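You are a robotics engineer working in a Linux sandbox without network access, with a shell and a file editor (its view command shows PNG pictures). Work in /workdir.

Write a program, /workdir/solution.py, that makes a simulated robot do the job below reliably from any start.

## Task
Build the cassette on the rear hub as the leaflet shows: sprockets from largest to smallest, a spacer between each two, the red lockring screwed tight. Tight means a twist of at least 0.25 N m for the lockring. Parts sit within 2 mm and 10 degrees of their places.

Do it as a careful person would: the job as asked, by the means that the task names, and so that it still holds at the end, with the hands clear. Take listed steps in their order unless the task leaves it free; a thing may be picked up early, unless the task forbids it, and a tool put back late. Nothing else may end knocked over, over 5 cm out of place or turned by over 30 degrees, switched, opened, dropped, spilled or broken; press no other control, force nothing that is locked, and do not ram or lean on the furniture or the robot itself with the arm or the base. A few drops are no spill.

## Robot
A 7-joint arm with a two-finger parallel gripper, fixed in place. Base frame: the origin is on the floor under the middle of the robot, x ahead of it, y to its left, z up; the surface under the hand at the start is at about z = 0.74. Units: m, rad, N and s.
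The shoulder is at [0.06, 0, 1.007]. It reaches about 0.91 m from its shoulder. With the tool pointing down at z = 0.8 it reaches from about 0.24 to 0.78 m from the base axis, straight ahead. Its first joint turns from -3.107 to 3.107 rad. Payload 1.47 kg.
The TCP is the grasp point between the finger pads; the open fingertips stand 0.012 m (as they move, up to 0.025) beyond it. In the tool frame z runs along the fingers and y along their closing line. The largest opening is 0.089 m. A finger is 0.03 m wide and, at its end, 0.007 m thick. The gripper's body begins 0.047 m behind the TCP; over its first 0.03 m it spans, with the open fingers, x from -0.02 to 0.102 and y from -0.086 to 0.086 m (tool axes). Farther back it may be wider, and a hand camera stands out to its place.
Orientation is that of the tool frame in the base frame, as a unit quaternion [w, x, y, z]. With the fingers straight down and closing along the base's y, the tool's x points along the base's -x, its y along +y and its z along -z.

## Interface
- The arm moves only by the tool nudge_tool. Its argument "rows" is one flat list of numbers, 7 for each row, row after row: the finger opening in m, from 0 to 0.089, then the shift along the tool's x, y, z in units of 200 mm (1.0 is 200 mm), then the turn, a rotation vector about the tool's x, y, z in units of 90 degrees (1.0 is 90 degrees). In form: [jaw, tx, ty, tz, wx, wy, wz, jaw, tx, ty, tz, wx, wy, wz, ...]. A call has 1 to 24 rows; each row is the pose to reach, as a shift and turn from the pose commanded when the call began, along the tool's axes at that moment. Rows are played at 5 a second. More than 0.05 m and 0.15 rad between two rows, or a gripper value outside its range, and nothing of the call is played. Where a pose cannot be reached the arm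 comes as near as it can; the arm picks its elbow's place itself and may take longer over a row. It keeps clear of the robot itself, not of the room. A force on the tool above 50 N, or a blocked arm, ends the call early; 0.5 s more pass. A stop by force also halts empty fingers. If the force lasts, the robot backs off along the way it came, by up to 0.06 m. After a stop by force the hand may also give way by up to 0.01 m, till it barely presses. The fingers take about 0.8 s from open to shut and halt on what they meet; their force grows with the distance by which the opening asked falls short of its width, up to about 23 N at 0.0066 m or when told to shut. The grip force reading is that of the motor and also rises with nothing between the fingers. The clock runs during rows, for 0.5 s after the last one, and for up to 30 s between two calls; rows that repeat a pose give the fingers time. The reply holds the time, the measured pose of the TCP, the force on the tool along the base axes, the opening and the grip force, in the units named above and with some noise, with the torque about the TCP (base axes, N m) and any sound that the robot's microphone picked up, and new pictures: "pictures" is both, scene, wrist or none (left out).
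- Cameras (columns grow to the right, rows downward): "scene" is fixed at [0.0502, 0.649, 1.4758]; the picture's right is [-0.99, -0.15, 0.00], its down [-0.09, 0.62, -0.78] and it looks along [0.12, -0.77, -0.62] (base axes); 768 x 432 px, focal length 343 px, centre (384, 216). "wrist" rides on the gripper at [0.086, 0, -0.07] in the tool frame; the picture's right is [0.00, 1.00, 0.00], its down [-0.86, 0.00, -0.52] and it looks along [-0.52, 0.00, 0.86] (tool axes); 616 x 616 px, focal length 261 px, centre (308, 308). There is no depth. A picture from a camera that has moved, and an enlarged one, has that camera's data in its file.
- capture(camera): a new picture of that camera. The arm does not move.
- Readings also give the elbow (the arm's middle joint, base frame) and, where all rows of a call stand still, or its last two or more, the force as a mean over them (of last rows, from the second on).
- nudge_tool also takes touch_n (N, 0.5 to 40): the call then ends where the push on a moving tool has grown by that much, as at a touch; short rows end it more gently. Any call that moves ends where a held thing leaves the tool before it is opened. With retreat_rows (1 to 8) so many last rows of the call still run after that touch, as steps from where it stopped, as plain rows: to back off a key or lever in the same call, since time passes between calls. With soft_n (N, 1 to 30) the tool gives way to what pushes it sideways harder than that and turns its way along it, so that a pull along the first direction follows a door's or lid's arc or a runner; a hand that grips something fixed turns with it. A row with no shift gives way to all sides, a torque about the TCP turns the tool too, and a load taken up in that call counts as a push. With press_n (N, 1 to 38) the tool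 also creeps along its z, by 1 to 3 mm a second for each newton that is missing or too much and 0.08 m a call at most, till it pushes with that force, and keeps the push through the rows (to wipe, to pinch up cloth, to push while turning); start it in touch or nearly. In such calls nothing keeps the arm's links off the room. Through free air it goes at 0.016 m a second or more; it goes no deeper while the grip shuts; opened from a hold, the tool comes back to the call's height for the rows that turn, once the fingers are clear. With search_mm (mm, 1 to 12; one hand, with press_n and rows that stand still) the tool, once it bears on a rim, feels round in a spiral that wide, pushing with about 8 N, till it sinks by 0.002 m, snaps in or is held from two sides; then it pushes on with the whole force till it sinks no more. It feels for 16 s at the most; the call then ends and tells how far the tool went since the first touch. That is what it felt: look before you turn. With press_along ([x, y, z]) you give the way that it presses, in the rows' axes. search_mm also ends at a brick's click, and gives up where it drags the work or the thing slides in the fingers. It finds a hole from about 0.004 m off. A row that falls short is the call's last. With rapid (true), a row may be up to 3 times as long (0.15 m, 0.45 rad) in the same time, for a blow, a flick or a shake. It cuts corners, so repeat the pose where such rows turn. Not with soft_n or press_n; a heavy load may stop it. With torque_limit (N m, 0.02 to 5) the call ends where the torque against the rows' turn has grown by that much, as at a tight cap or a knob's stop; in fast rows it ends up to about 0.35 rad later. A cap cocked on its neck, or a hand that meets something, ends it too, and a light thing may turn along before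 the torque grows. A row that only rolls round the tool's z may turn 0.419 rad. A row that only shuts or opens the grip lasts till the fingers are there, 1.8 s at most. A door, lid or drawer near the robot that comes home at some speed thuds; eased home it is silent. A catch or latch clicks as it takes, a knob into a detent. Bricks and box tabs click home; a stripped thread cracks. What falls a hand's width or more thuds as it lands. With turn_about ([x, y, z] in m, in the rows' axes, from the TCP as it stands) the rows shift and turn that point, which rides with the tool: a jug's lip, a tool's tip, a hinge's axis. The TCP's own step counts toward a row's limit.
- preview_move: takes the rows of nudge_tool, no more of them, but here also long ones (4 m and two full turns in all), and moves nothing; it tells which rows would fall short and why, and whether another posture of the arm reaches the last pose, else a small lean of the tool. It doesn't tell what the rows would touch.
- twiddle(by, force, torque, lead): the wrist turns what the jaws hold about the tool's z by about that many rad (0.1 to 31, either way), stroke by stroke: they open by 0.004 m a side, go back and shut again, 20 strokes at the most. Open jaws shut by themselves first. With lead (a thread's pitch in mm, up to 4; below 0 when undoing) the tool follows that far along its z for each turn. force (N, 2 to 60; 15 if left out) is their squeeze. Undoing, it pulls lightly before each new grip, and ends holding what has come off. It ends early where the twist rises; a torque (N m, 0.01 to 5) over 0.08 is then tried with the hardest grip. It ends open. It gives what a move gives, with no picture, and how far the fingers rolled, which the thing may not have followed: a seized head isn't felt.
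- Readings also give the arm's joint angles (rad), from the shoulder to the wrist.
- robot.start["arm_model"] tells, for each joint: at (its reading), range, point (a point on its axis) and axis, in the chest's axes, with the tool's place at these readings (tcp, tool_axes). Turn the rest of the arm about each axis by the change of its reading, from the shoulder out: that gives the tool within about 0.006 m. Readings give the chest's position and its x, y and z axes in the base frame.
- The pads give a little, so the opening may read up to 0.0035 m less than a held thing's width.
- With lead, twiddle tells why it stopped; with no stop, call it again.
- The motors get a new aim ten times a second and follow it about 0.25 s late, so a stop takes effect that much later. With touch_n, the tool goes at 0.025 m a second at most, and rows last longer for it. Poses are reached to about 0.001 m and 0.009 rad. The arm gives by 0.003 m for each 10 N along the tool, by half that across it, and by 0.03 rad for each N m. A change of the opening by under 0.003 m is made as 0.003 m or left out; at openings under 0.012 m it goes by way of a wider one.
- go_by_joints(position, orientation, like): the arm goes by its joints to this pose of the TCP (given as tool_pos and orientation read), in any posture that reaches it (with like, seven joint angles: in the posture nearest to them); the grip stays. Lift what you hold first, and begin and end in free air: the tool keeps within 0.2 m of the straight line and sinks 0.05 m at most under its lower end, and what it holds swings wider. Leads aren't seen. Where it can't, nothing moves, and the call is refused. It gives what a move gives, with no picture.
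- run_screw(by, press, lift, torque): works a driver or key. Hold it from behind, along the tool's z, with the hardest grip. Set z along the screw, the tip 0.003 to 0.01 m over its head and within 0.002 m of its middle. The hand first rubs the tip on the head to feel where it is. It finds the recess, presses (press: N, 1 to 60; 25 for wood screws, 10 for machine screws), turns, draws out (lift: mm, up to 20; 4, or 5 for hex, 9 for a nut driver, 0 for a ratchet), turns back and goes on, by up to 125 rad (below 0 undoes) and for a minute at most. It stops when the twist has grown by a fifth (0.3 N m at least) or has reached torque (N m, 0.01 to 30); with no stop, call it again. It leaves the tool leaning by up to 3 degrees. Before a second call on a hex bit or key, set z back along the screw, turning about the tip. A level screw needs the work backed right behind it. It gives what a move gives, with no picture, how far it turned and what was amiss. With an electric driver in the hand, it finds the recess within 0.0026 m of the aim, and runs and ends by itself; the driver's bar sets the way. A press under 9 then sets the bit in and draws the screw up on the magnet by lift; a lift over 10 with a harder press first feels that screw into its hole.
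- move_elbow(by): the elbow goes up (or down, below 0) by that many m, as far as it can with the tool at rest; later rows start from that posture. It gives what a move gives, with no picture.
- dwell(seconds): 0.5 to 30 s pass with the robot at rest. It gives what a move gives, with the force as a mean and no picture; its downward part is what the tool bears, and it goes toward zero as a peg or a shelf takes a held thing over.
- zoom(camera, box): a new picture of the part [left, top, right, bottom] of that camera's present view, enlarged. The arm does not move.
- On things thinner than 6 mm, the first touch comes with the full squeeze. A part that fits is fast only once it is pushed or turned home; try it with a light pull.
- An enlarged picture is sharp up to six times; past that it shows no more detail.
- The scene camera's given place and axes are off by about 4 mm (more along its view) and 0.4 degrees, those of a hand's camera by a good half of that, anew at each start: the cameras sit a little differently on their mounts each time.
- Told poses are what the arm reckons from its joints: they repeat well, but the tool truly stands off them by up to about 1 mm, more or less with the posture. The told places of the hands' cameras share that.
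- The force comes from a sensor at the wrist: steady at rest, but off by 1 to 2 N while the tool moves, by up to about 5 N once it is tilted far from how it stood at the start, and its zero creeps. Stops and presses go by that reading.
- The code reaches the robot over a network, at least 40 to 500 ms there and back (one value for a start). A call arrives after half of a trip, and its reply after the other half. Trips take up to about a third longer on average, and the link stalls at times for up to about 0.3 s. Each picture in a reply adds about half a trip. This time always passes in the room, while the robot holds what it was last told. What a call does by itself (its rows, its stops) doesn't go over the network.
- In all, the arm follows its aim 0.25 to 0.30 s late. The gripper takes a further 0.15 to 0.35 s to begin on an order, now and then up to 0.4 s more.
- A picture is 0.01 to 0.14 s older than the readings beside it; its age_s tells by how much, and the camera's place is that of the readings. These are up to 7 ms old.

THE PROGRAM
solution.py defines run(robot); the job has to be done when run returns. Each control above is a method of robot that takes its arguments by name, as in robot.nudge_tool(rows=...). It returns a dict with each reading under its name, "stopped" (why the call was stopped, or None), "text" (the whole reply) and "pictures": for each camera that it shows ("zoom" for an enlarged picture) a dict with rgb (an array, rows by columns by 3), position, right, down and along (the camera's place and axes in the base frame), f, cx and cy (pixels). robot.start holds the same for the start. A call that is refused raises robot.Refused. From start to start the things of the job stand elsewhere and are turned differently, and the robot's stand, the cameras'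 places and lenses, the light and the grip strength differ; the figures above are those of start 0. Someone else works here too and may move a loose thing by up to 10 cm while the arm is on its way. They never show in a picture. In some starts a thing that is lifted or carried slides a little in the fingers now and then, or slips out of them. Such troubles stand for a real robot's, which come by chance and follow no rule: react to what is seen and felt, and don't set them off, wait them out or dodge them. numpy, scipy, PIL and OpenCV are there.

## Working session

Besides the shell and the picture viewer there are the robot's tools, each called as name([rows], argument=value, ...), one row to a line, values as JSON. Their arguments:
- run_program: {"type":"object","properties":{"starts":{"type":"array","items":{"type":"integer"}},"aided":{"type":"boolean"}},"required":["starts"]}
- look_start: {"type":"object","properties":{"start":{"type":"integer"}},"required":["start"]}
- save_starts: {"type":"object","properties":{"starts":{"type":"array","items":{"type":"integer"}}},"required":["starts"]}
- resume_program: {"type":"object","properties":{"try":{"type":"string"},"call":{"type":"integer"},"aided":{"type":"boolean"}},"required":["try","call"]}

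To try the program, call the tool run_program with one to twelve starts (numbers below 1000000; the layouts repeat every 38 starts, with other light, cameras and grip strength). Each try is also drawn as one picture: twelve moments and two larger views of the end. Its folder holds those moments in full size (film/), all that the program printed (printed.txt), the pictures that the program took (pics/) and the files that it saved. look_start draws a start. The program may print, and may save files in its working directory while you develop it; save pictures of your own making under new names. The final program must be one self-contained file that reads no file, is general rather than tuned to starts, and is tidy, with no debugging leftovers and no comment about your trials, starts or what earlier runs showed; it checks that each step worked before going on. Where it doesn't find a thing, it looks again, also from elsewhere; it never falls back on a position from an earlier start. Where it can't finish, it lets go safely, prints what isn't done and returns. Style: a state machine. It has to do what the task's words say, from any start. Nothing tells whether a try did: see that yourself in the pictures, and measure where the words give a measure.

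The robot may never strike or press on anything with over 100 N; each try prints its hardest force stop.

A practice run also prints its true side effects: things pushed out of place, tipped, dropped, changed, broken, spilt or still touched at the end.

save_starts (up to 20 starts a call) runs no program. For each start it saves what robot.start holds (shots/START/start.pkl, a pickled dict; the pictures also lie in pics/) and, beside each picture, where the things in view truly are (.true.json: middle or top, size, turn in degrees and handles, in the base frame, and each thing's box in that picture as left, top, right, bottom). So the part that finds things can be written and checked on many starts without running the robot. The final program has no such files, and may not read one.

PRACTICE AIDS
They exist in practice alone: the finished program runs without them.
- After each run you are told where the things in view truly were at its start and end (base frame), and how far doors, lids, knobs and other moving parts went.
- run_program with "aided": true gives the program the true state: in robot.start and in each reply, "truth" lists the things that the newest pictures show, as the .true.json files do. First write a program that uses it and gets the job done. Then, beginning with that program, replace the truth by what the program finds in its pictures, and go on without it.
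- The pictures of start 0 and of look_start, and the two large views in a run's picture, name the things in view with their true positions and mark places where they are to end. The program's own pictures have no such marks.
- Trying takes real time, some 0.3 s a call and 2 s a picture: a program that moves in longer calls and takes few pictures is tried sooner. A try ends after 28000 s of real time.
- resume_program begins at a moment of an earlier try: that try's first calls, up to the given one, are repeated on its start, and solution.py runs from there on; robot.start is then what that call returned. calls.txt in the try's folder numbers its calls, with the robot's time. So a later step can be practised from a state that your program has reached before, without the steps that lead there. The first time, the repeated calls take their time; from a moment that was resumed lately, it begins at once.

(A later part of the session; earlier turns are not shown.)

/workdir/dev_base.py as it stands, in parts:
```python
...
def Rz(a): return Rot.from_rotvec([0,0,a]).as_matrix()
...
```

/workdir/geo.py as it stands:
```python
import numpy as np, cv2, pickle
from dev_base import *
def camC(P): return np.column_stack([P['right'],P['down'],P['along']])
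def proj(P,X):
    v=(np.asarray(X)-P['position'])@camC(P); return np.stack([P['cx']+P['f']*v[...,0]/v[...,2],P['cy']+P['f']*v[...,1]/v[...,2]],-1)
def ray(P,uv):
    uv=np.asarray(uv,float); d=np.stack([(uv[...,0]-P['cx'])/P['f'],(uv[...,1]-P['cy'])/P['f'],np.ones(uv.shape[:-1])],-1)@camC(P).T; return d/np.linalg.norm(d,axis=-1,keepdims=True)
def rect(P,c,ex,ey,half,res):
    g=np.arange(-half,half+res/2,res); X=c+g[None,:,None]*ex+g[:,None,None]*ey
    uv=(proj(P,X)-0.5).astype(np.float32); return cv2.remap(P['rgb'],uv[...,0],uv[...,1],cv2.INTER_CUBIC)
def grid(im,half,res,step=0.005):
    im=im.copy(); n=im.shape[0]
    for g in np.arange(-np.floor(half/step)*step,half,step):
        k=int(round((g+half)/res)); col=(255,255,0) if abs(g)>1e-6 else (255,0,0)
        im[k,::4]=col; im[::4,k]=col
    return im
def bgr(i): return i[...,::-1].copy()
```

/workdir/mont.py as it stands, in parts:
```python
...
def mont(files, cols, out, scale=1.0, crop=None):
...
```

```bash
cd /workdir; cat $(ls -d runs/* | tail -1)/printed.txt | awk '{ if ($1+0>0.8 && $1+0<1) {prev=$0} else { if (prev!="") print prev; prev=""; print } }'
```

```text
28 grip 0.0021 [-0.01  0.01  0.22]
0.876 [ -0.3  -0.2 875.9] [0.1 0.2 0.4] [-0.01  0.02  0.  ]
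open 0.0119 [-0.09  0.24  1.57] 35.0
out [-0.2   0.21  1.86] 0
ring 0.0 [ 0.3 -0.7 -0.1] [-0.166  0.691 -0.428  1.595  1.56   0.953  3.091]
0.862 [ 87.7 -11.4 877.2] [-0.1 -0.1  0. ] [0.02 0.01 0.05]
touch stopped in row 1: the force on the tool changed by as much as was asked; the commanded pose now lies on the row's line, as far along as the tool got 0.8675572394990719 [ 0.   1.  -0.7]
24 grip 0.0 [-0.1 -0.4 -0.4]
0.88 [-13.2 -20.6 851.3] [-10.   36.9 -26.6] [-0.05 -0.02 -0.04]
open 0.0115 [-34.17  16.62 -25.65] 97.0
out [-34.75  16.02 -28.  ] 0
ring 0.0 [ 3.1 -0.6 -2.5] [-0.087  0.677 -0.49   1.641  1.644  0.862  3.086]
0.8674999999999999 [-25.1 -51.8 875. ] [0.2 0.  0.5] [-0.01  0.1   0.03]
touch None 0.861157239499072 [ 0.13 -0.02  0.59]
21 grip 0.0 [-0.24  0.04  0.07]
0.883 [-23.3   2.1 847. ] [ 1.3 -1.2  3.4] [-0.09 -0.06  0.03]
open 0.0123 [0.82 0.09 2.49] 158.3
out [0.41 0.18 0.06] 0
ring 0.0 [ -1.48  -2.76 -10.53] [-0.445  0.904 -0.763  1.768  1.726  1.414  2.632]
0.893 [ 12.9  -2.9 911.4] [-2.8  0.5  7.8] [0.04 0.04 0.02]
touch stopped in row 1: the force on the tool changed by as much as was asked; the commanded pose now lies on the row's line, as far along as the tool got 0.9011572394990719 [-0.46 -0.03  0.74]
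18 grip 0.0 [-0.16 -0.14 -0.01]
0.8865 [143.9  -5.4 945. ] [-0.2  0.1  0.3] [ 0.02 -0.01  0.02]
open 0.0119 [-0.2 -0.2  0.3] 215.2
out [ 0.04 -0.09  0.15] 0
ring 0.0 [-0.1  0.  -0.1] [ 0.066  1.04  -0.251  0.393  2.735 -1.129  2.972]
0.8785 [  36.   133.4 1102. ] [-0.5  0.   0.1] [ 0.   -0.04  0.04]
touch None 1.092357239499072 [-0.32 -0.11  0.22]
16 grip 0.0 [-0.1 -0.1  0.1]
0.892 [ 164.4  137.  1097.4] [-0.4 -0.3  0.2] [-0.01 -0.03  0.03]
open 0.0119 [-0.01 -0.54  0.2 ] 265.2
out [-0.11 -0.09  0.41] 0
ring 0.0 [-0.02 -0.14 -0.06] [ 0.15   0.983 -0.398  0.414  2.861 -1.168  2.958]
0.884 [  11.6  155.1 1138.7] [-0.3  0.1  0.2] [-0.01 -0.02  0.02]
touch None 1.128857239499072 [-0.35  0.08  0.08]
14 grip 0.0 [-0.12  0.08  0.05]
0.8925 [ 166.2  139.6 1103.2] [-0.4 -0.4  0.2] [ 0.01 -0.04  0.04]
open 0.0038 [ 0.04 -0.56  0.22] 315.3
out [-0.04 -0.3   0.44] 0
ring 0.0 [-0.1   0.01  0.12] [ 0.136  0.948 -0.333  0.44   2.8   -1.152  2.976]
```

```bash
cd /workdir
cat > t_col.py <<'E'
from geo import *; from mont import mont
import json
def truth(i):
    t={}
    for c in ('wrist','scene'):
        for x in json.load(open(f'shots/{i}/pics/000_{c}.true.json'))['things']: t[(x['name'],tuple(x['centre']))]=x
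    return list(t.values())
if __name__=='__main__':
  ims=[]
  for i in range(38):
    T=truth(i); d=pickle.load(open(f'shots/{i}/start.pkl','rb'))
    S=[x for x in T if 'tooth' in x['name']]; c=np.mean([x['centre'] for x in S],0); yaw=np.mean([x['yaw'] for x in S])
    loc={x['name'].split()[0]:np.round((Rz(-np.radians(yaw))@(np.array(x['centre'])-c))[:2]*1000).astype(int).tolist()+[x['tilt']] for x in S}
    Rg=[x for x in T if x['name'] in('sprocket spacer','lockring')]; c=np.mean([x['centre'] for x in Rg],0); yaw=np.mean([x['yaw'] for x in Rg])
    if i%6==0: print(i,loc.values(),[np.round((Rz(-np.radians(yaw))@(np.array(x['centre'])-c))[:2]*1000).astype(int).tolist() for x in Rg])
    if i in (7,8,21,22,30,14):
      for cam in ('wrist','scene'):
        P=d['pictures'][cam]; im=rect(P,np.array([0.45,0,0.748]),np.array([0,-1.,0]),np.array([-1.,0,0]),0.85,0.004)[85:340]
        ims.append(bgr(im))
  mont(ims,4,'v/m1.png')
E
python3 t_col.py
```

```text
0 dict_values([[62, 49, 93], [-63, 49, 93], [-63, -1, 92], [63, 0, 92], [63, -48, 90], [-63, -49, 90]]) [[-76, -38], [0, -38], [75, -39], [-75, 38], [0, 38], [76, 37]]
6 dict_values([[63, 49, 93], [-63, 49, 93], [-62, 0, 92], [62, 0, 92], [63, -49, 90], [-63, -49, 90]]) [[-75, -38], [0, -38], [75, -38], [-75, 38], [0, 38], [74, 38]]
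12 dict_values([[62, 49, 93], [-63, 49, 93], [-63, -1, 92], [63, 0, 92], [63, -48, 90], [-62, -49, 90]]) [[-75, -37], [0, -38], [75, -39], [-75, 38], [0, 38], [75, 38]]
18 dict_values([[62, 49, 93], [-63, 48, 93], [-63, -1, 92], [63, 0, 92], [63, -48, 90], [-62, -49, 90]]) [[-75, -38], [0, -38], [75, -37], [-75, 38], [0, 38], [75, 39]]
24 dict_values([[62, 49, 93], [-63, 49, 93], [-62, -1, 92], [62, 1, 92], [63, -48, 90], [-62, -49, 90]]) [[-75, -38], [0, -38], [75, -38], [-75, 38], [0, 38], [75, 39]]
30 dict_values([[62, 49, 93], [-63, 49, 93], [-62, -1, 92], [63, 0, 92], [62, -48, 90], [-62, -49, 90]]) [[-75, -38], [0, -38], [75, -38], [-75, 38], [0, 38], [75, 38]]
36 dict_values([[62, 49, 93], [-63, 49, 93], [-62, -1, 92], [62, 0, 92], [63, -48, 90], [-62, -49, 90]]) [[-75, -38], [0, -38], [75, -38], [-75, 38], [0, 38], [75, 38]]
```

View /workdir/v/m1.png

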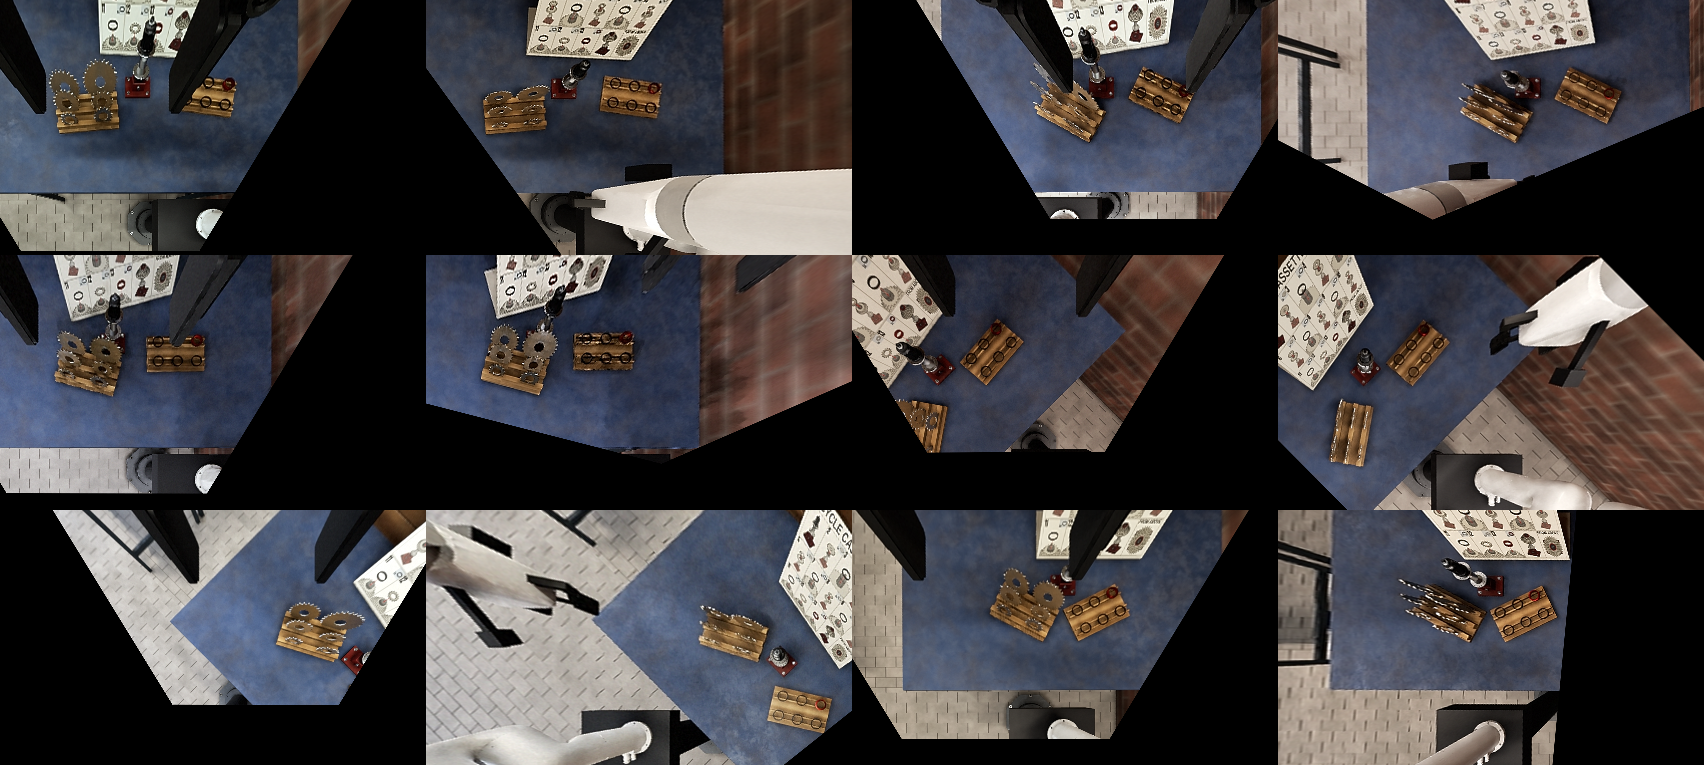

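```bash
cd /workdir
cat > t2.py <<'E'
from t_col import *
W=[];B=[];Rd=[];K=[]
def lr(v): v=np.asarray(v,float)+4; return np.stack([np.log(v[...,0]/v[...,1]),np.log(v[...,1]/v[...,2]),v.max(-1)],-1)
ims=[]
for i in range(38):
    T=truth(i); d=pickle.load(open(f'shots/{i}/start.pkl','rb'))
    Rg=[x for x in T if x['name'] in('sprocket spacer','lockring')]; c=np.mean([x['centre'] for x in Rg],0); yaw=np.radians(np.mean([x['yaw'] for x in Rg]))
    for cam in ('wrist','scene'):
        P=d['pictures'][cam]; ex=Rz(yaw)[:,0]; ey=Rz(yaw)[:,1]
        im=rect(P,c-[0,0,0.006],ex,ey,0.15,0.002)
        if (im.sum(-1)==0).mean()>0.1: continue
        W.append(np.median(lr(im[72:78,30:120]).reshape(-1,3),0)); B.append(np.median(lr(im[20:30,30:120]).reshape(-1,3),0))
        L=lr(im[80:110,95:130]).reshape(-1,3); Rd.append(np.median(L[np.argsort(-L[:,0])[:40]],0))
for n,A in (('wood',W),('blue',B),('red',Rd)): print(n,np.percentile(A,[0,5,25,50,75,95,100],axis=0).T)
E
python3 t2.py
```

```text
wood [[  0.1684   0.2426   0.2881   0.3262   0.3532   0.3977   0.4155]
 [  0.3631   0.3779   0.4523   0.4941   0.5243   0.5839   0.6512]
 [ 90.     111.05   141.625  155.     174.25   201.55   214.    ]]
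blue [[ -0.1576  -0.1463  -0.1054  -0.0815  -0.0544  -0.029   -0.0106]
 [ -0.3567  -0.3306  -0.2746  -0.2416  -0.2105  -0.1721  -0.1414]
 [ 56.      67.45    83.      91.     100.25   113.55   129.    ]]
red [[ 1.3092  1.8534  2.2121  2.3749  2.4639  2.6551  2.7327]
 [ 0.      0.      0.      0.      0.      0.7456  1.0986]
 [31.     37.175  44.625  51.5    57.875  66.05   77.    ]]
```

```bash
cd /workdir; python3 -c "
import pickle,numpy as np,cv2
for i in (0,7,22):
    d=pickle.load(open(f'shots/{i}/start.pkl','rb')); im=d['pictures']['wrist']['rgb']; p=cv2.imread(f'shots/{i}/pics/000_wrist.png')[...,::-1]
    print(im.dtype,im[230,420],p[230,420],im[240,250],im[250,500])
im=pickle.load(open('shots/0/start.pkl','rb'))['pictures']['wrist']['rgb']
print(im[312,200],im[310,225],im[328,232],im[283,62],im[290,100],im[300,340],im[350,300],im[450,380],im[420,20])
"
```

```text
uint8 [ 82  99 146] [ 82  99 146] [ 57  71 107] [ 82  96 136]
uint8 [ 85 103 128] [ 85 103 128] [ 72  85 105] [ 79  96 120]
uint8 [ 95 110 143] [ 95 110 143] [239 208 151] [199 195 189]
[61 15 14] [56 21 21] [59 51 53] [44 13  5] [189 155 114] [111  97  90] [85 75 62] [76 52 32] [60 42 36]
```

```bash
cd /workdir; python3 -c "
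from geo import *; from mont import mont
S=pickle.load(open('runs/009_start0/shots.pkl','rb'))
g=lambda P:cv2.rotate(bgr((255*(P['rgb']/255.)**0.7).astype(np.uint8)),cv2.ROTATE_90_COUNTERCLOCKWISE)
mont([g(P) for P in S[:3]],3,'v/m1.png')
S=pickle.load(open('runs/005_start0/shots.pkl','rb')); x=pickle.load(open('v/x.pkl','rb'))
def corr(P,x):
    Q=dict(P); C=camC(P); Q['position']=P['position']+C@x[:3]*1e-3; C=C@Rot.from_rotvec(np.radians(x[3:6])).as_matrix(); Q['right'],Q['down'],Q['along']=C.T; return Q
n=np.array([np.cos(np.radians(18.5)),np.sin(np.radians(18.5)),0]); l=np.array([-n[1],n[0],0])
ims=[]
for N,i,c,tl in ((16,13,[0.617,-0.012,0.783],0),(28,21,[0.709,0.019,0.806],3)):
    P=corr(S[i],x[5:]); up=np.array([0,0,1.])*np.cos(np.radians(tl))-n*np.sin(np.radians(tl)); c=np.array(c)-n*0.0009
    th=np.radians(np.linspace(60+80,80-60,1400)); r=12.7e-3/2/np.sin(np.pi/N)+np.linspace(0.007,-0.007,280)
    X=c+r[:,None,None]*(np.sin(th+np.radians(10))[None,:,None]*up-np.cos(th+np.radians(10))[None,:,None]*l)
    uv=(proj(P,X)-0.5).astype(np.float32); im=cv2.remap(P['rgb'],uv[...,0],uv[...,1],cv2.INTER_CUBIC); im[::20,::4]=(255,255,0); im[140,::2]=(255,0,0)
    for k in range(N):
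        j=int((140-k*360/N)/120*1400)
        if 0<=j<1400: im[::3,j]=(0,255,0)
    ims.append(bgr(im))
mont(ims,1,'v/m2.png')
"
```

```text
(no output)
```

View /workdir/v/m1.png

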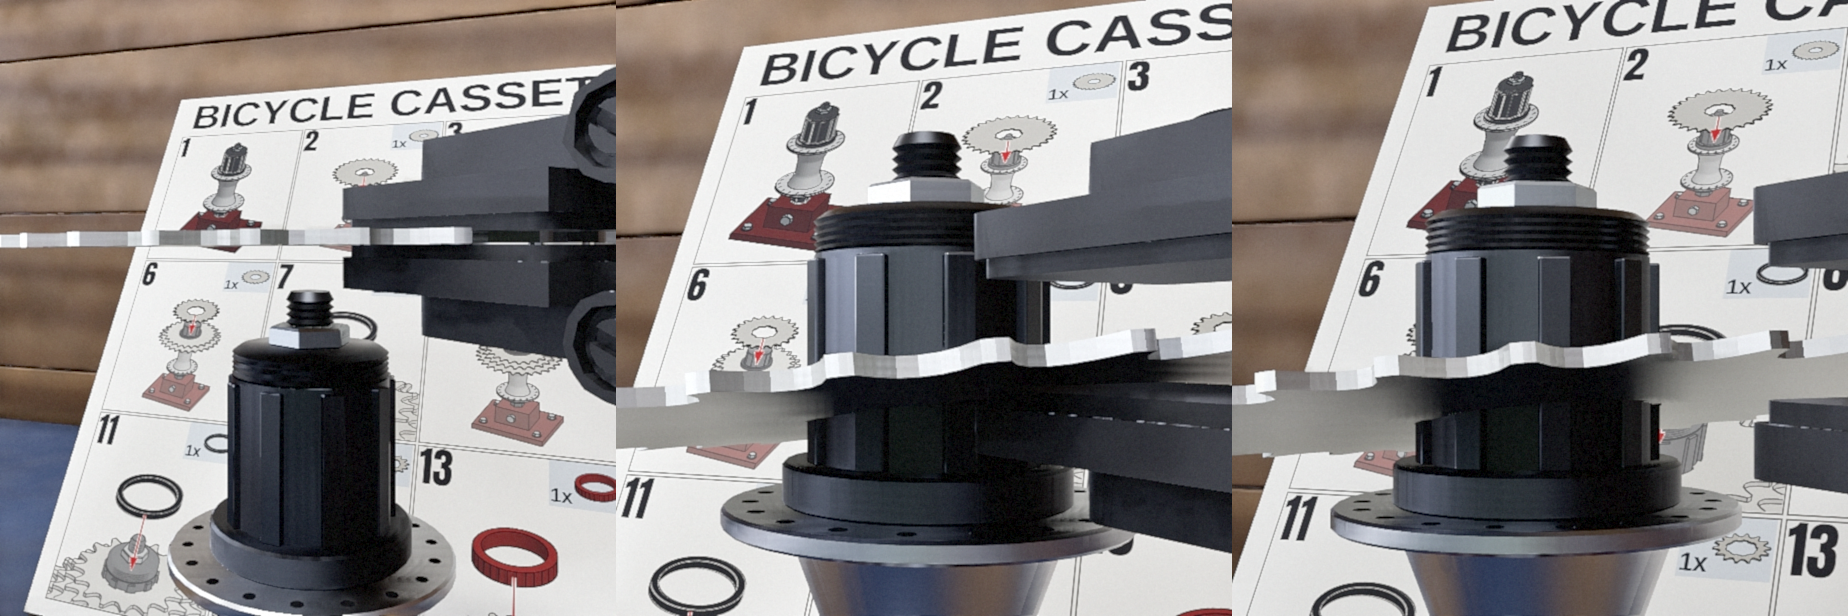

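View /workdir/v/m2.png

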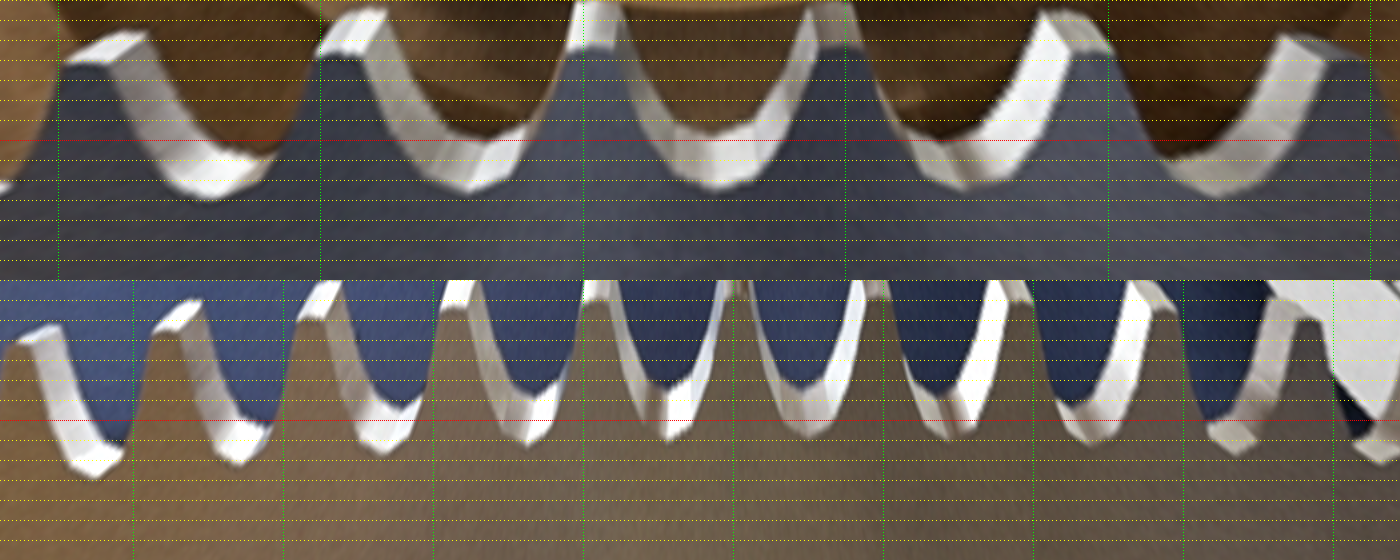

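```bash
cd /workdir
mkdir -p src; cat > src/a_head.py <<'E'
"""Builds a bicycle cassette on an upright rear hub.

Sprockets are pinched by their faces out of the rack, turned level (number up)
and lowered onto the splines by feel. Spacers and the lockring are taken by
their rims from above. Each part is pressed home and its height is checked
before the next one is fetched. Units: m, rad, N.
"""
import cv2
import numpy as np
from scipy.ndimage import map_coordinates
from scipy.optimize import least_squares, minimize
from scipy.spatial.transform import Rotation

UP = np.array([0.0, 0.0, 1.0])
DEG = np.pi / 180
TABLE_Z = 0.74
TRAVEL_Z = 0.975            # height of the TCP at which the fingers clear everything
EYE_Z = 1.05                # height of the hand camera for close looks

# The hub; heights are counted from the top of its upper flange.
FLANGE_Z = TABLE_Z + 0.1135
HOLE_COUNT, HOLE_CIRCLE = 18, 0.025
SPLINE_PITCH, SPLINE_RADIUS, SPLINE_HALF = 40 * DEG, 0.0173, 6.7 * DEG
SEAT, SPLINE_TOP, THREAD_TOP, AXLE_TOP = 0.005, 0.034, 0.039, 0.052

# The parts.
SPROCKET_THICK, SPACER_THICK, LOCKRING_THICK = 0.0018, 0.0037, 0.009
RING_OUTER, SPACER_INNER, LOCKRING_INNER = 0.021, 0.0177, 0.0165
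CHAIN_PITCH = 0.0127
TEETH = (28, 24, 21, 18, 16, 14)

# The rack: for each sprocket its middle (right, away, up) and its lean.
RACK_SIZE, BOARD_SIZE = (0.25, 0.15), (0.23, 0.14)
RACK_SLOTS = {28: (0.0625, 0.049, 0.066, 3), 24: (-0.0625, 0.049, 0.058, 3),
              21: (-0.0625, -0.001, 0.053, 2), 18: (0.0625, 0.0, 0.047, 2),
              16: (0.0625, -0.0485, 0.043, 0), 14: (-0.0625, -0.049, 0.039, 0)}
RAIL_Z = TABLE_Z + 0.017


# ---------------------------------------------------------------- geometry

def unit(v):
    v = np.asarray(v, float)
    return v / np.linalg.norm(v)


def heading(angle):
    return np.array([np.cos(angle), np.sin(angle), 0.0])


def bearing(v):
    return float(np.arctan2(v[1], v[0]))


def turn(rotvec):
    return cv2.Rodrigues(np.asarray(rotvec, float))[0]


def turn_of(matrix):
    return Rotation.from_matrix(matrix).as_rotvec()


def axes(z, x):
    """The frame with this z axis whose x axis is nearest to x."""
    z = unit(z)
    x = unit(x - z * (z @ x))
    return np.column_stack([x, np.cross(z, x), z])


def at_height(point, z):
    return np.array([point[0], point[1], z])


def wrap(angle, period=2 * np.pi):
    return (angle + period / 2) % period - period / 2


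def pitch_radius(teeth):
    return CHAIN_PITCH / (2 * np.sin(np.pi / teeth))


def fingertip(opening):
    """How far the fingertips stand beyond the TCP; they swing on 55 mm links."""
    return np.sqrt(0.055 ** 2 - (opening / 2 - 0.009) ** 2) - 0.030


class Trouble(Exception):
    """A step did not work out."""


E
cat > src/b_view.py <<'E'
# ---------------------------------------------------------------- pictures

class View:
    """A picture with its camera; mount is a correction (shift, turn) in the camera's axes."""

    def __init__(self, picture, mount=np.zeros(6)):
        self.picture = picture
        self.rgb = picture["rgb"].astype(np.float32)
        self.focal = picture["f"]
        self.centre = np.array([picture["cx"], picture["cy"]])
        self.set_mount(mount)

    def set_mount(self, mount):
        told = np.column_stack([self.picture[k] for k in ("right", "down", "along")])
        self.eye = self.picture["position"] + told @ mount[:3]
        self.axes = told @ turn(mount[3:])

    def pixel(self, points):
        local = (points - self.eye) @ self.axes
        return self.centre + self.focal * local[..., :2] / np.maximum(local[..., 2:], 1e-3)

    def on_level(self, pixels, z):
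        """Where the rays through these pixels meet the height z."""
        rays = np.c_[(pixels - self.centre) / self.focal, np.ones(len(pixels))] @ self.axes.T
        return self.eye + rays * ((z - self.eye[2]) / rays[:, 2:])

    def sample(self, image, points):
        pixels = self.pixel(points) - 0.5
        return map_coordinates(image, [pixels[..., 1], pixels[..., 0]], order=1, mode="nearest")

    def warp(self, points):
        pixels = (self.pixel(points) - 0.5).astype(np.float32)
        return cv2.remap(self.rgb, pixels[..., 0], pixels[..., 1], cv2.INTER_LINEAR)


class Plan:
    """What a view shows of a level plane, as seen from straight above."""

    def __init__(self, view, middle, half, step):
        self.step = step
        line = np.arange(-round(half / step), round(half / step) + 1) * step
        self.points = middle + np.stack(np.broadcast_arrays(line[None], line[:, None], 0.0), -1)
        self.rgb = view.warp(self.points)
        self.seen = self.rgb.sum(-1) > 0
        red, green, blue = np.log(self.rgb + 6).transpose(2, 0, 1)
        self.light = np.log(self.rgb.mean(-1) + 6)
        self.redness = red - green
        self.red = ramp(red - green, 0.55, 0.8)
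        self.wood = ramp(red - blue, 0.25, 0.45) * (1 - self.red)
        self.table = ramp(blue - red, 0.03, 0.13)

    def offsets(self, reach):
        """The x and y of the cells of a kernel of that reach."""
        line = np.arange(-int(reach / self.step) - 1, int(reach / self.step) + 2) * self.step
        return np.meshgrid(line, line)

    def point(self, column, row):
        return self.points[0, 0] + np.array([column, row, 0.0]) * self.step


def ramp(values, low, high):
    return np.clip((values - low) / (high - low), 0, 1).astype(np.float32)


def mean_under(image, kernel):
    kernel = kernel.astype(np.float32)
    return cv2.filter2D(image, -1, kernel / kernel.sum(), borderType=cv2.BORDER_CONSTANT)


def peaks(score, apart, count):
    """The highest separate peaks as (value, column, row)."""
    score, found = score.copy(), []
    for _ in range(count):
        _, value, _, (column, row) = cv2.minMaxLoc(score)
        found.append((value, column, row))
        cv2.circle(score, (column, row), int(apart), -1e6, -1)
    return found


def find_trays(view, middle, half, size=BOARD_SIZE):
    """Wooden rectangles on the table as (middle, direction of the long side), best first."""
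    plan = Plan(view, at_height(middle, TABLE_Z + 0.01), half, 0.004)
    x, y = plan.offsets(0.17)
    inside, around = plan.wood - plan.table, plan.table - plan.wood
    yaws = np.arange(0, 180, 3) * DEG
    scores = []
    for yaw in yaws:
        out = np.maximum(abs(x * np.cos(yaw) + y * np.sin(yaw)) - size[0] / 2,
                         abs(y * np.cos(yaw) - x * np.sin(yaw)) - size[1] / 2)
        scores.append(np.minimum(mean_under(inside, out < 0),
                                 mean_under(around, (out > 0) & (out < 0.02)) + 0.3))
    scores = np.array(scores)
    return [(plan.point(column, row), yaws[scores[:, row, column].argmax()])
            for value, column, row in peaks(scores.max(0), 0.14 / plan.step, 2) if value > 0.4]


def find_red_feet(view, middle, half):
    """Red patches on the table that could be the hub's foot, the likeliest first."""
    plan = Plan(view, at_height(middle, TABLE_Z + 0.01), half, 0.002)
    radius = np.hypot(*plan.offsets(0.08))
    score = mean_under(plan.red, radius < 0.06) * mean_under(plan.table, abs(radius - 0.07) < 0.01)
    feet = []
    for value, column, row in peaks(score, 0.08 / plan.step, 3):
        near = np.linalg.norm(plan.points - plan.point(column, row), axis=-1) < 0.075
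        patch = plan.points[near & (plan.red > 0.5)]
        if value > 0.01 and len(patch):
            feet.append(patch.mean(0))
    return feet


E
cat > src/d_arm.py <<'E'
# ---------------------------------------------------------------- the arm

CAMERA_AT = np.array([0.086, 0.0, -0.07])
CAMERA_AXES = np.column_stack([[0, 1, 0], unit([-0.855, 0, -0.519]), unit([-0.519, 0, 0.855])])


class Linkage:
    """The arm's kinematics, kept to postures with the elbow on top."""

    def __init__(self, start):
        model = start["arm_model"]
        origin, chest = np.array(start["chest position"]), np.array(start["chest axes"]).T
        self.readings = np.array(model["at"])
        self.limits = np.array(model["range"])
        self.points = origin + np.array(model["point"]) @ chest.T
        self.directions = np.array([unit(chest @ a) for a in model["axis"]])
        self.tcp = origin + chest @ model["tcp"]
        self.tool = chest @ np.array(model["tool_axes"]).T
        self.shoulder = self.points[0]

    def forward(self, joints):
        rotation, shift, points, directions = np.eye(3), np.zeros(3), [], []
        for point, direction, angle in zip(self.points, self.directions, joints - self.readings):
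            points.append(rotation @ point + shift)
            directions.append(rotation @ direction)
            step = turn(direction * angle)
            shift = shift + rotation @ (point - step @ point)
            rotation = rotation @ step
        return rotation @ self.tcp + shift, rotation @ self.tool, np.array(points), np.array(directions)

    def posture(self, position, tool):
        """Joint angles for this pose, well inside their limits, or None."""
        wrist = position - 0.25 * tool[:, 2] - self.shoulder
        swing = tool[:, 2] @ np.cross(UP, unit(at_height(wrist, 0)))
        joints = np.array([bearing(wrist), 0.5, 0.0, 1.5, 2.0 * swing, 1.2, 0.0])
        joints[6] = turn_of(self.forward(joints)[1].T @ tool)[2]
        free = np.array([1, 1, 0, 1, 1, 1, 1])
        for _ in range(40):
            tcp, frame, points, directions = self.forward(joints)
            error = np.r_[position - tcp, 0.3 * turn_of(tool @ frame.T)]
            if np.linalg.norm(error) < 2e-4:
                joints[6] = wrap(joints[6])
                inside = np.minimum(joints - self.limits[:, 0], self.limits[:, 1] - joints).min()
                return joints if inside > 0.25 and joints[3] > 0.62 and joints[5] > 0.3 else None
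            jacobian = np.vstack([np.cross(directions, tcp - points).T, 0.3 * directions.T]) * free
            step = jacobian.T @ np.linalg.solve(jacobian @ jacobian.T + 1e-4 * np.eye(6), error)
            joints = joints + step * min(1.0, 0.4 / abs(step).max())
        return None


class Arm:
    """Moves and readings in the base frame. aim and aim_axes are the commanded pose."""

    def __init__(self, robot):
        self.robot = robot
        self.linkage = Linkage(robot.start)
        self.mount = np.zeros(6)
        self.read(robot.start)
        self.jaw = min(self.width, 0.089)
        self.aim, self.aim_axes = self.position, self.axes

    def read(self, reply):
        w, x, y, z = reply["orientation"]
        self.position = np.array(reply["tool_pos"])
        self.axes = Rotation.from_quat([x, y, z, w]).as_matrix()
        self.force = np.array(reply.get("mean force", reply["wrist_force"]))
        self.torque = np.array(reply["wrist_torque"])
        self.width = reply["gripper_width"]
        self.joints = np.array(reply["joint angles"])
        self.reply = reply

    def outward(self, point):
        return unit(at_height(point - self.linkage.shoulder, 0))

    def move(self, position, tool=None, step=0.04, turn_step=0.12, rest=False, **options):
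        """Goes along a straight line. Tells whether the tool got to its end."""
        tool = self.aim_axes if tool is None else tool
        while True:
            start, frame = self.aim, self.aim_axes
            shift, twist = frame.T @ (position - start), turn_of(frame.T @ tool)
            count = max(1, int(np.ceil(max(np.linalg.norm(shift) / step,
                                           np.linalg.norm(twist) / turn_step))))
            shares = np.arange(1, min(count, 22) + 1) / count
            shares = np.r_[shares, [1.0, 1.0]] if rest and count <= 22 else shares
            rows = [float(v) for s in shares
                    for v in (self.jaw, *(s * shift / 0.2), *(s * twist / (np.pi / 2)))]
            self.read(self.robot.nudge_tool(rows=rows, **options))
            self.aim = start + frame @ shift * shares[-1]
            self.aim_axes = frame @ turn(twist * shares[-1])
            astray = (np.linalg.norm(self.position - self.aim) > 0.008
                      or np.linalg.norm(turn_of(self.axes.T @ self.aim_axes)) > 0.06)
            if self.reply["stopped"] or astray:
                self.aim, self.aim_axes = self.position, self.axes
                return False
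            if count <= 22:
                return True

    def set_jaw(self, opening):
        self.jaw = opening
        self.move(self.aim)

    def travel(self, position, tool):
        """Goes through free air into the standard posture for this pose."""
        joints = self.linkage.posture(position, tool)
        if joints is None:
            raise Trouble("a pose is out of reach")
        x, y, z, w = Rotation.from_matrix(tool).as_quat()
        self.read(self.robot.go_by_joints(position=position.tolist(),
                                          orientation=[float(v) for v in (w, x, y, z)],
                                          like=joints.tolist()))
        self.aim, self.aim_axes = position, tool
        if self.reply["stopped"] or np.linalg.norm(self.position - position) > 0.008:
            self.aim, self.aim_axes = self.position, self.axes
            raise Trouble("the arm was stopped on its way")

    def hand_down(self, point, side, lean=0.0, offset=np.zeros(3)):
        """The pose with the fingers down, the camera towards side and the tool's point offset
        at point. The hand leans back towards the shoulder by lean, or more if reach needs it."""
        across = np.cross(self.outward(point), UP)
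        for angle in np.arange(lean, 50 * DEG, 3 * DEG):
            tool = turn(across * angle) @ axes(-UP, side)
            position = point - tool @ offset
            if self.linkage.posture(position, tool) is not None:
                return position, tool
        raise Trouble("a place is out of reach")

    def eye_to(self, eye, side, lean=0.0):
        position, tool = self.hand_down(eye, side, lean, CAMERA_AT)
        self.travel(position + UP * max(0.0, TRAVEL_Z - 0.02 - position[2]), tool)

    def look(self):
        return View(self.robot.capture(camera="wrist")["pictures"]["wrist"], self.mount)

    def zoom(self, point, size):
        """An enlarged picture of the square of that size around the point."""
        camera = self.robot.start["pictures"]["wrist"]
        width, focal = camera["rgb"].shape[1], camera["f"]
        local = CAMERA_AXES.T @ (self.axes.T @ (point - self.position) - CAMERA_AT)
        stretch = np.linalg.norm(local) / local[2]
        half = np.clip(focal * stretch * size / local[2] / 2, width / 12, width / 2)
        middle = np.clip(width / 2 + focal * local[:2] / local[2], half, width - half)
        box = np.r_[middle - half, middle + half].tolist()
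        return View(self.robot.zoom(camera="wrist", box=box)["pictures"]["zoom"], self.mount)


E
cat > t3.py <<'E'
import pickle,json,time
for f in 'a_head b_view d_arm'.split(): exec(open(f'src/{f}.py').read())
from t_col import truth
for i in range(38):
    T=truth(i); d=pickle.load(open(f'shots/{i}/start.pkl','rb'))
    S=[x for x in T if 'tooth' in x['name']]; rc=np.mean([x['centre'] for x in S],0); ry=np.mean([x['yaw'] for x in S])
    Rg=[x for x in T if x['name'] in('sprocket spacer','lockring')]; bc=np.mean([x['centre'] for x in Rg],0); by=np.mean([x['yaw'] for x in Rg])
    out=[]; t=time.time()
    for cam in ('scene','wrist'):
        v=View(d['pictures'][cam]); tr=find_trays(v,np.array([0.45,0,0]),0.9)
        for c,y in tr:
            e=[np.linalg.norm((c-k)[:2]) for k in (rc,bc)]; j=int(np.argmin(e)); out.append(f"{cam[0]}{'RB'[j]}:{e[j]*1000:.0f}/{wrap(y/DEG-(ry,by)[j],180):.0f}")
    print(i,' '.join(out),round(time.time()-t,1),end=' | ')
E
python3 t3.py
```

```text
0 sB:10/2 sR:24/-0 wB:4/-1 wR:66/75 2.8 | 1 sR:74/-67 sB:24/-40 wB:5/-1 wR:66/77 2.7 | 2 sR:31/1 sB:10/0 wB:10/0 wR:65/-89 2.8 | 3 sB:26/-1 sR:15/-0 wB:1/2 wR:54/72 2.8 | 4 sB:9/1 sR:52/-32 wB:9/1 wR:69/88 2.7 | 5 sB:10/0 sR:34/-10 wB:1/3 wR:51/-16 2.9 | 6 sB:3/-1 sR:58/-51 wB:5/-1 wR:66/-84 2.7 | 7 sB:6/-1 sR:18/-43 wB:2/-1 wR:79/-88 2.7 | 8 sB:2/2 sR:16/-0 wB:7/-1 wR:39/3 2.7 | 9 sR:30/1 sB:37/3 wB:4/0 wR:60/-89 2.6 | 10 sB:5/0 sR:40/59 wB:7/0 wR:61/-52 2.7 | 11 sB:7/-1 sR:38/1 wB:6/2 wR:48/-68 2.7 | 12 sB:13/-1 sR:25/0 wB:1/-1 wR:43/0 2.7 | 13 sB:11/0 sR:21/-1 wB:3/0 wR:13/-1 2.7 | 14 sB:6/2 sR:74/87 wB:9/-1 wR:65/-90 2.7 | 15 sB:20/1 sR:18/55 wB:4/1 wR:73/88 2.6 | 16 sB:21/-1 sR:41/-2 wB:13/-1 wR:49/70 2.5 | 17 sB:12/0 sR:10/2 wB:5/0 wR:66/-1 2.5 | 18 sB:6/0 sR:25/50 wB:11/0 wR:65/-88 2.5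 | 19 sB:4/-1 sR:14/0 wB:8/-1 wR:52/72 2.6 | 20 sB:8/0 sR:5/1 wB:9/0 wR:49/1 2.6 | 21 sR:3/2 sB:2/-1 wB:2/-1 wR:15/2 2.6 | 22 sB:8/1 sR:10/-0 wR:36/-0 wR:707/90 2.6 | 23 sB:9/-1 sR:2/1 wB:0/-1 wR:76/85 2.6 | 24 sB:4/2 sR:45/15 wB:4/-1 wR:71/-90 2.6 | 25 sB:8/-1 sR:36/-28 wB:6/-1 wR:42/2 2.6 | 26 sB:5/0 sR:14/-0 wB:8/0 wR:10/-0 2.6 | 27 sB:11/2 sR:64/-90 wB:9/-1 wR:73/-78 2.5 | 28 sB:19/2 sR:68/78 wB:6/-1 wR:55/-12 2.5 | 29 sB:2/2 sR:6/2 wB:6/-1 wR:77/-52 2.5 | 30 sB:3/1 sR:11/1 wB:10/1 wR:63/-89 2.6 | 31 sB:31/1 sR:76/-85 wB:9/1 wR:6/-1 2.7 | 32 sB:17/1 sR:16/-0 wB:3/1 wR:74/87 2.6 | 33 sR:22/1 sB:33/-34 wB:4/-1 wR:56/82 2.6 | 34 sB:3/0 sR:32/58 wB:3/0 wR:75/88 2.6 | 35 sB:16/-2 sR:65/88 wB:7/1 wR:72/88 2.6 | 36 sR:9/1 sB:13/-1 wB:4/-1 wR:80/82 2.9 | 37 sB:13/1 sR:16/2 wB:3/1 wR:59/-79 3.3 | 
```

```bash
cd /workdir; cat > src/c1_hub.py <<'E'
def find_holes(view, guess, reach):
    """The flange's middle and the pixels of its spoke holes, or None."""
    plan = Plan(view, guess, reach + 0.03, 0.0002)
    light = cv2.GaussianBlur(plan.light, (0, 0), 1.2)
    patch = cv2.getStructuringElement(cv2.MORPH_ELLIPSE, (21, 21))
    dark = cv2.morphologyEx(light, cv2.MORPH_BLACKHAT, patch)
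    spots = []
    _, labels, stats, _ = cv2.connectedComponentsWithStats((dark > 0.35).astype(np.uint8))
    for label, (left, top, width, height, area) in enumerate(stats):
        if 55 < area < 220 and area > 0.62 * width * height and 0.72 < width / height < 1.38:
            box = np.s_[top:top + height, left:left + width]
            weight = (labels[box] == label) * np.minimum(dark[box], 0.6 * dark[box].max())
            spots.append((plan.points[box] * weight[..., None]).sum((0, 1)) / weight.sum())
    spots = np.array(spots).reshape(-1, 3)
    flat = spots[:, 0] + 1j * spots[:, 1]
    best, best_middle = np.zeros(len(flat), bool), None
    for i, j in zip(*np.nonzero(abs(abs(flat[:, None] - flat) - 0.021) < 0.013)):
        chord = flat[j] - flat[i]
        middle = flat[i] + chord / 2 + 1j * chord * np.sqrt(HOLE_CIRCLE ** 2 / abs(chord) ** 2 - 0.25)
        ring = middle + (flat[i] - middle) * np.exp(2j * np.pi * np.arange(HOLE_COUNT) / HOLE_COUNT)
        fits = abs(flat[:, None] - ring).min(1) < 0.0009
        if fits.sum() > best.sum():
            best, best_middle = fits, middle
    if best.sum() < 6:
        return None
    return np.array([best_middle.real, best_middle.imag, guess[2]]), view.pixel(spots[best])


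def solve_hub(sightings, guess):
    """The flange's middle, the bearing of a hole and the camera's mount error from
    several (view, hole pixels)."""
    def spokes(values):
        for view, pixels in sightings:
            view.set_mount(values[4:])
            places = view.on_level(pixels, values[2]) - values[:3]
            yield places[:, 0] + 1j * places[:, 1]

    def misfit(values):
        seen = np.concatenate(list(spokes(values)))
        slip = wrap(np.angle(seen) - values[3], 2 * np.pi / HOLE_COUNT)
        return np.r_[(abs(seen) - HOLE_CIRCLE) / 0.0004, slip * HOLE_CIRCLE / 0.0004,
                     (values[2] - FLANGE_Z) / 0.001, values[4:7] / 0.002, values[7:] / 0.004]

    values = np.r_[guess, np.zeros(7)]
    phases = [np.exp(1j * HOLE_COUNT * np.angle(s - ring_middle(s))).sum() for s in spokes(values)]
    values[3] = np.angle(sum(phases)) / HOLE_COUNT
    values = least_squares(lambda v: np.r_[np.concatenate([abs(s) for s in spokes(np.r_[v, 0, 0, 0])])
                                           - HOLE_CIRCLE, 0.1 * v[4:], v[2:4] - values[2:4]],
                           values[:7], x_scale=0.001).x
    fit = least_squares(misfit, np.r_[values, 0, 0, 0], x_scale=0.001, loss="soft_l1")
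    return fit.x[:3], fit.x[3], fit.x[4:], np.median(abs(fit.fun)) * 0.0004


def ring_middle(points):
    """The middle of the circle through these points of the complex plane."""
    x, y, _ = np.linalg.lstsq(np.c_[2 * points.real, 2 * points.imag, np.ones(len(points))],
                              abs(points) ** 2, rcond=None)[0]
    return x + 1j * y


def spline_evidence(view, flange, phase):
    """How strongly upright edges show where splines at this bearing would have them."""
    light = cv2.GaussianBlur(np.log(view.rgb.mean(-1) + 6), (0, 0), 1.0)
    middles = phase + SPLINE_PITCH * np.arange(9)
    middles = middles[abs(wrap(middles - bearing(view.eye - flange))) < 50 * DEG]
    angles = (middles[:, None, None] + np.array([-SPLINE_HALF, SPLINE_HALF])[:, None]
              + np.linspace(-2.5, 2.5, 11) * DEG)[..., None]
    heights = np.linspace(SEAT + 0.004, SPLINE_TOP - 0.004, 40)
    points = flange + np.stack(np.broadcast_arrays(
        SPLINE_RADIUS * np.cos(angles), SPLINE_RADIUS * np.sin(angles), heights), -1)
    return np.ptp(view.sample(light, points).mean(-1), axis=-1).mean()


E
cat > src/dev.py <<'E'

import pickle
np.set_printoptions(precision=4,suppress=True,linewidth=170)
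SHOTS=[]
def keep(v,tag,**kw):
    SHOTS.append(dict(tag=tag,pic=dict(v.picture),**kw)); return v
E
cat > exp.py <<'E'
def run(robot):
    try: go(robot)
    finally: pickle.dump(SHOTS,open('shots.pkl','wb'))
def go(robot):
    arm=Arm(robot); T=robot.start['truth']
    tr=find_trays(View(robot.start['pictures']['scene']),np.array([0.45,0,0]),0.9)
    mid=np.mean([c for c,_ in tr],0); out=arm.outward(mid)
    arm.jaw=0.024; arm.move(arm.aim)
    arm.eye_to(at_height(mid-0.08*out,1.22),out,27*DEG); v=keep(arm.look(),'survey')
    feet=find_red_feet(v,mid,0.35); print(feet)
    g=at_height(feet[0],FLANGE_Z); out=arm.outward(g); left=np.cross(UP,out)
    arm.eye_to(at_height(g,EYE_Z+0.03),out,12*DEG); v=keep(arm.zoom(g,0.13),'hub0'); f=find_holes(v,g,0.035); print(f and (f[0],len(f[1])))
    g=f[0]; S=[(v,f[1])]
    for off,side,lean in ((-0.07*out-0.03*left,-left,0),(-0.06*left,out-left,30),(-0.09*out,out,35),(0.06*left,out+left,30),(-0.07*out+0.03*left,left,0)):
        arm.eye_to(at_height(g+off,EYE_Z),side,lean*DEG); v=keep(arm.zoom(g+UP*0.01,0.085),'hub',g=g); f=find_holes(v,g,0.008); print(f and (f[0],len(f[1])),arm.joints)
        if f: S.append((v,f[1]))
    hub,ph,mount,err=solve_hub(S,g); print('hub',hub,ph/DEG,mount,err); arm.mount=mount; keep(v,'solved',hub=hub,ph=ph,mount=mount)
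    print('spl',[[round(float(spline_evidence(v,hub,ph+k*20*DEG)),2) for k in (0,1)] for v,_ in S])
    TT={x['name']+str(x['centre']):x for x in T+v.picture.get('truth',[])+arm.reply.get('truth',[])}.values()
    sp=[x for x in TT if 'tooth' in x['name']]; rc=np.mean([x['centre'] for x in sp],0); ry=np.mean([x['yaw'] for x in sp])*DEG
    n=heading(ry+np.pi/2); l=np.cross(UP,n)
    arm.eye_to(at_height(rc,EYE_Z+0.05),l); keep(arm.zoom(at_height(rc,0.75),0.36),'rack',truth=list(TT))
    for x in sp:
        if x['name'].split()[0] in ('twenty-eight','twenty-one','sixteen'):
            c=np.array(x['centre']); arm.eye_to(at_height(c-0.15*n,EYE_Z),l); keep(arm.zoom(c,x['size'][0]+0.03),'cog',truth=x)
    rg=[x for x in TT if x['name'] in('sprocket spacer','lockring')]; bc=np.mean([x['centre'] for x in rg],0); by=np.mean([x['yaw'] for x in rg])*DEG
    arm.travel(*arm.hand_down(at_height(hub,1.0),out))
    arm.eye_to(at_height(bc,EYE_Z+0.05),heading(by)); keep(arm.zoom(at_height(bc,0.75),0.36),'board',truth=rg)
    print('dist cog',min(np.linalg.norm((np.array(x['centre'])-hub)[:2]) for x in sp),'ring',min(np.linalg.norm((np.array(x['centre'])-hub)[:2]) for x in rg))
E
cat src/a_head.py src/b_view.py src/c1_hub.py src/d_arm.py src/dev.py exp.py > solution.py
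cat > t4.py <<'E'
import pickle
for f in 'a_head b_view c1_hub d_arm'.split(): exec(open(f'src/{f}.py').read())
np.set_printoptions(precision=4,suppress=True)
S=pickle.load(open('runs/005_start0/shots.pkl','rb'))[:10]; g=np.array([0.661,-0.199,FLANGE_Z]); L=[]
for P in S:
    v=View(P); f=find_holes(v,g,0.01); print(f and (f[0],len(f[1])))
    if f: L.append((v,f[1]))
hub,ph,m,e=solve_hub(L,g); print(hub,ph/DEG,m,e); print([[round(float(spline_evidence(v,hub,ph+k*20*DEG)),2) for k in (0,1)] for v,_ in L])
E
python3 t4.py
```

```text
(array([ 0.6581, -0.1997,  0.8535]), 10)
(array([ 0.6584, -0.1995,  0.8535]), 9)
None
(array([ 0.6585, -0.2   ,  0.8535]), 9)
(array([ 0.6585, -0.2   ,  0.8535]), 9)
(array([ 0.6585, -0.2   ,  0.8535]), 9)
(array([ 0.6585, -0.1993,  0.8535]), 7)
None
None
(array([ 0.6604, -0.1981,  0.8535]), 11)
[ 0.6601 -0.2001  0.8536] 9.655980271774984 [-0.0001  0.0004  0.0015 -0.0045 -0.001   0.0056] 1.8988187284459807e-05
[[1.17, 0.19], [0.89, 0.36], [0.88, 0.15], [0.87, 0.15], [0.85, 0.15], [0.68, 0.43], [0.44, 0.21]]
```

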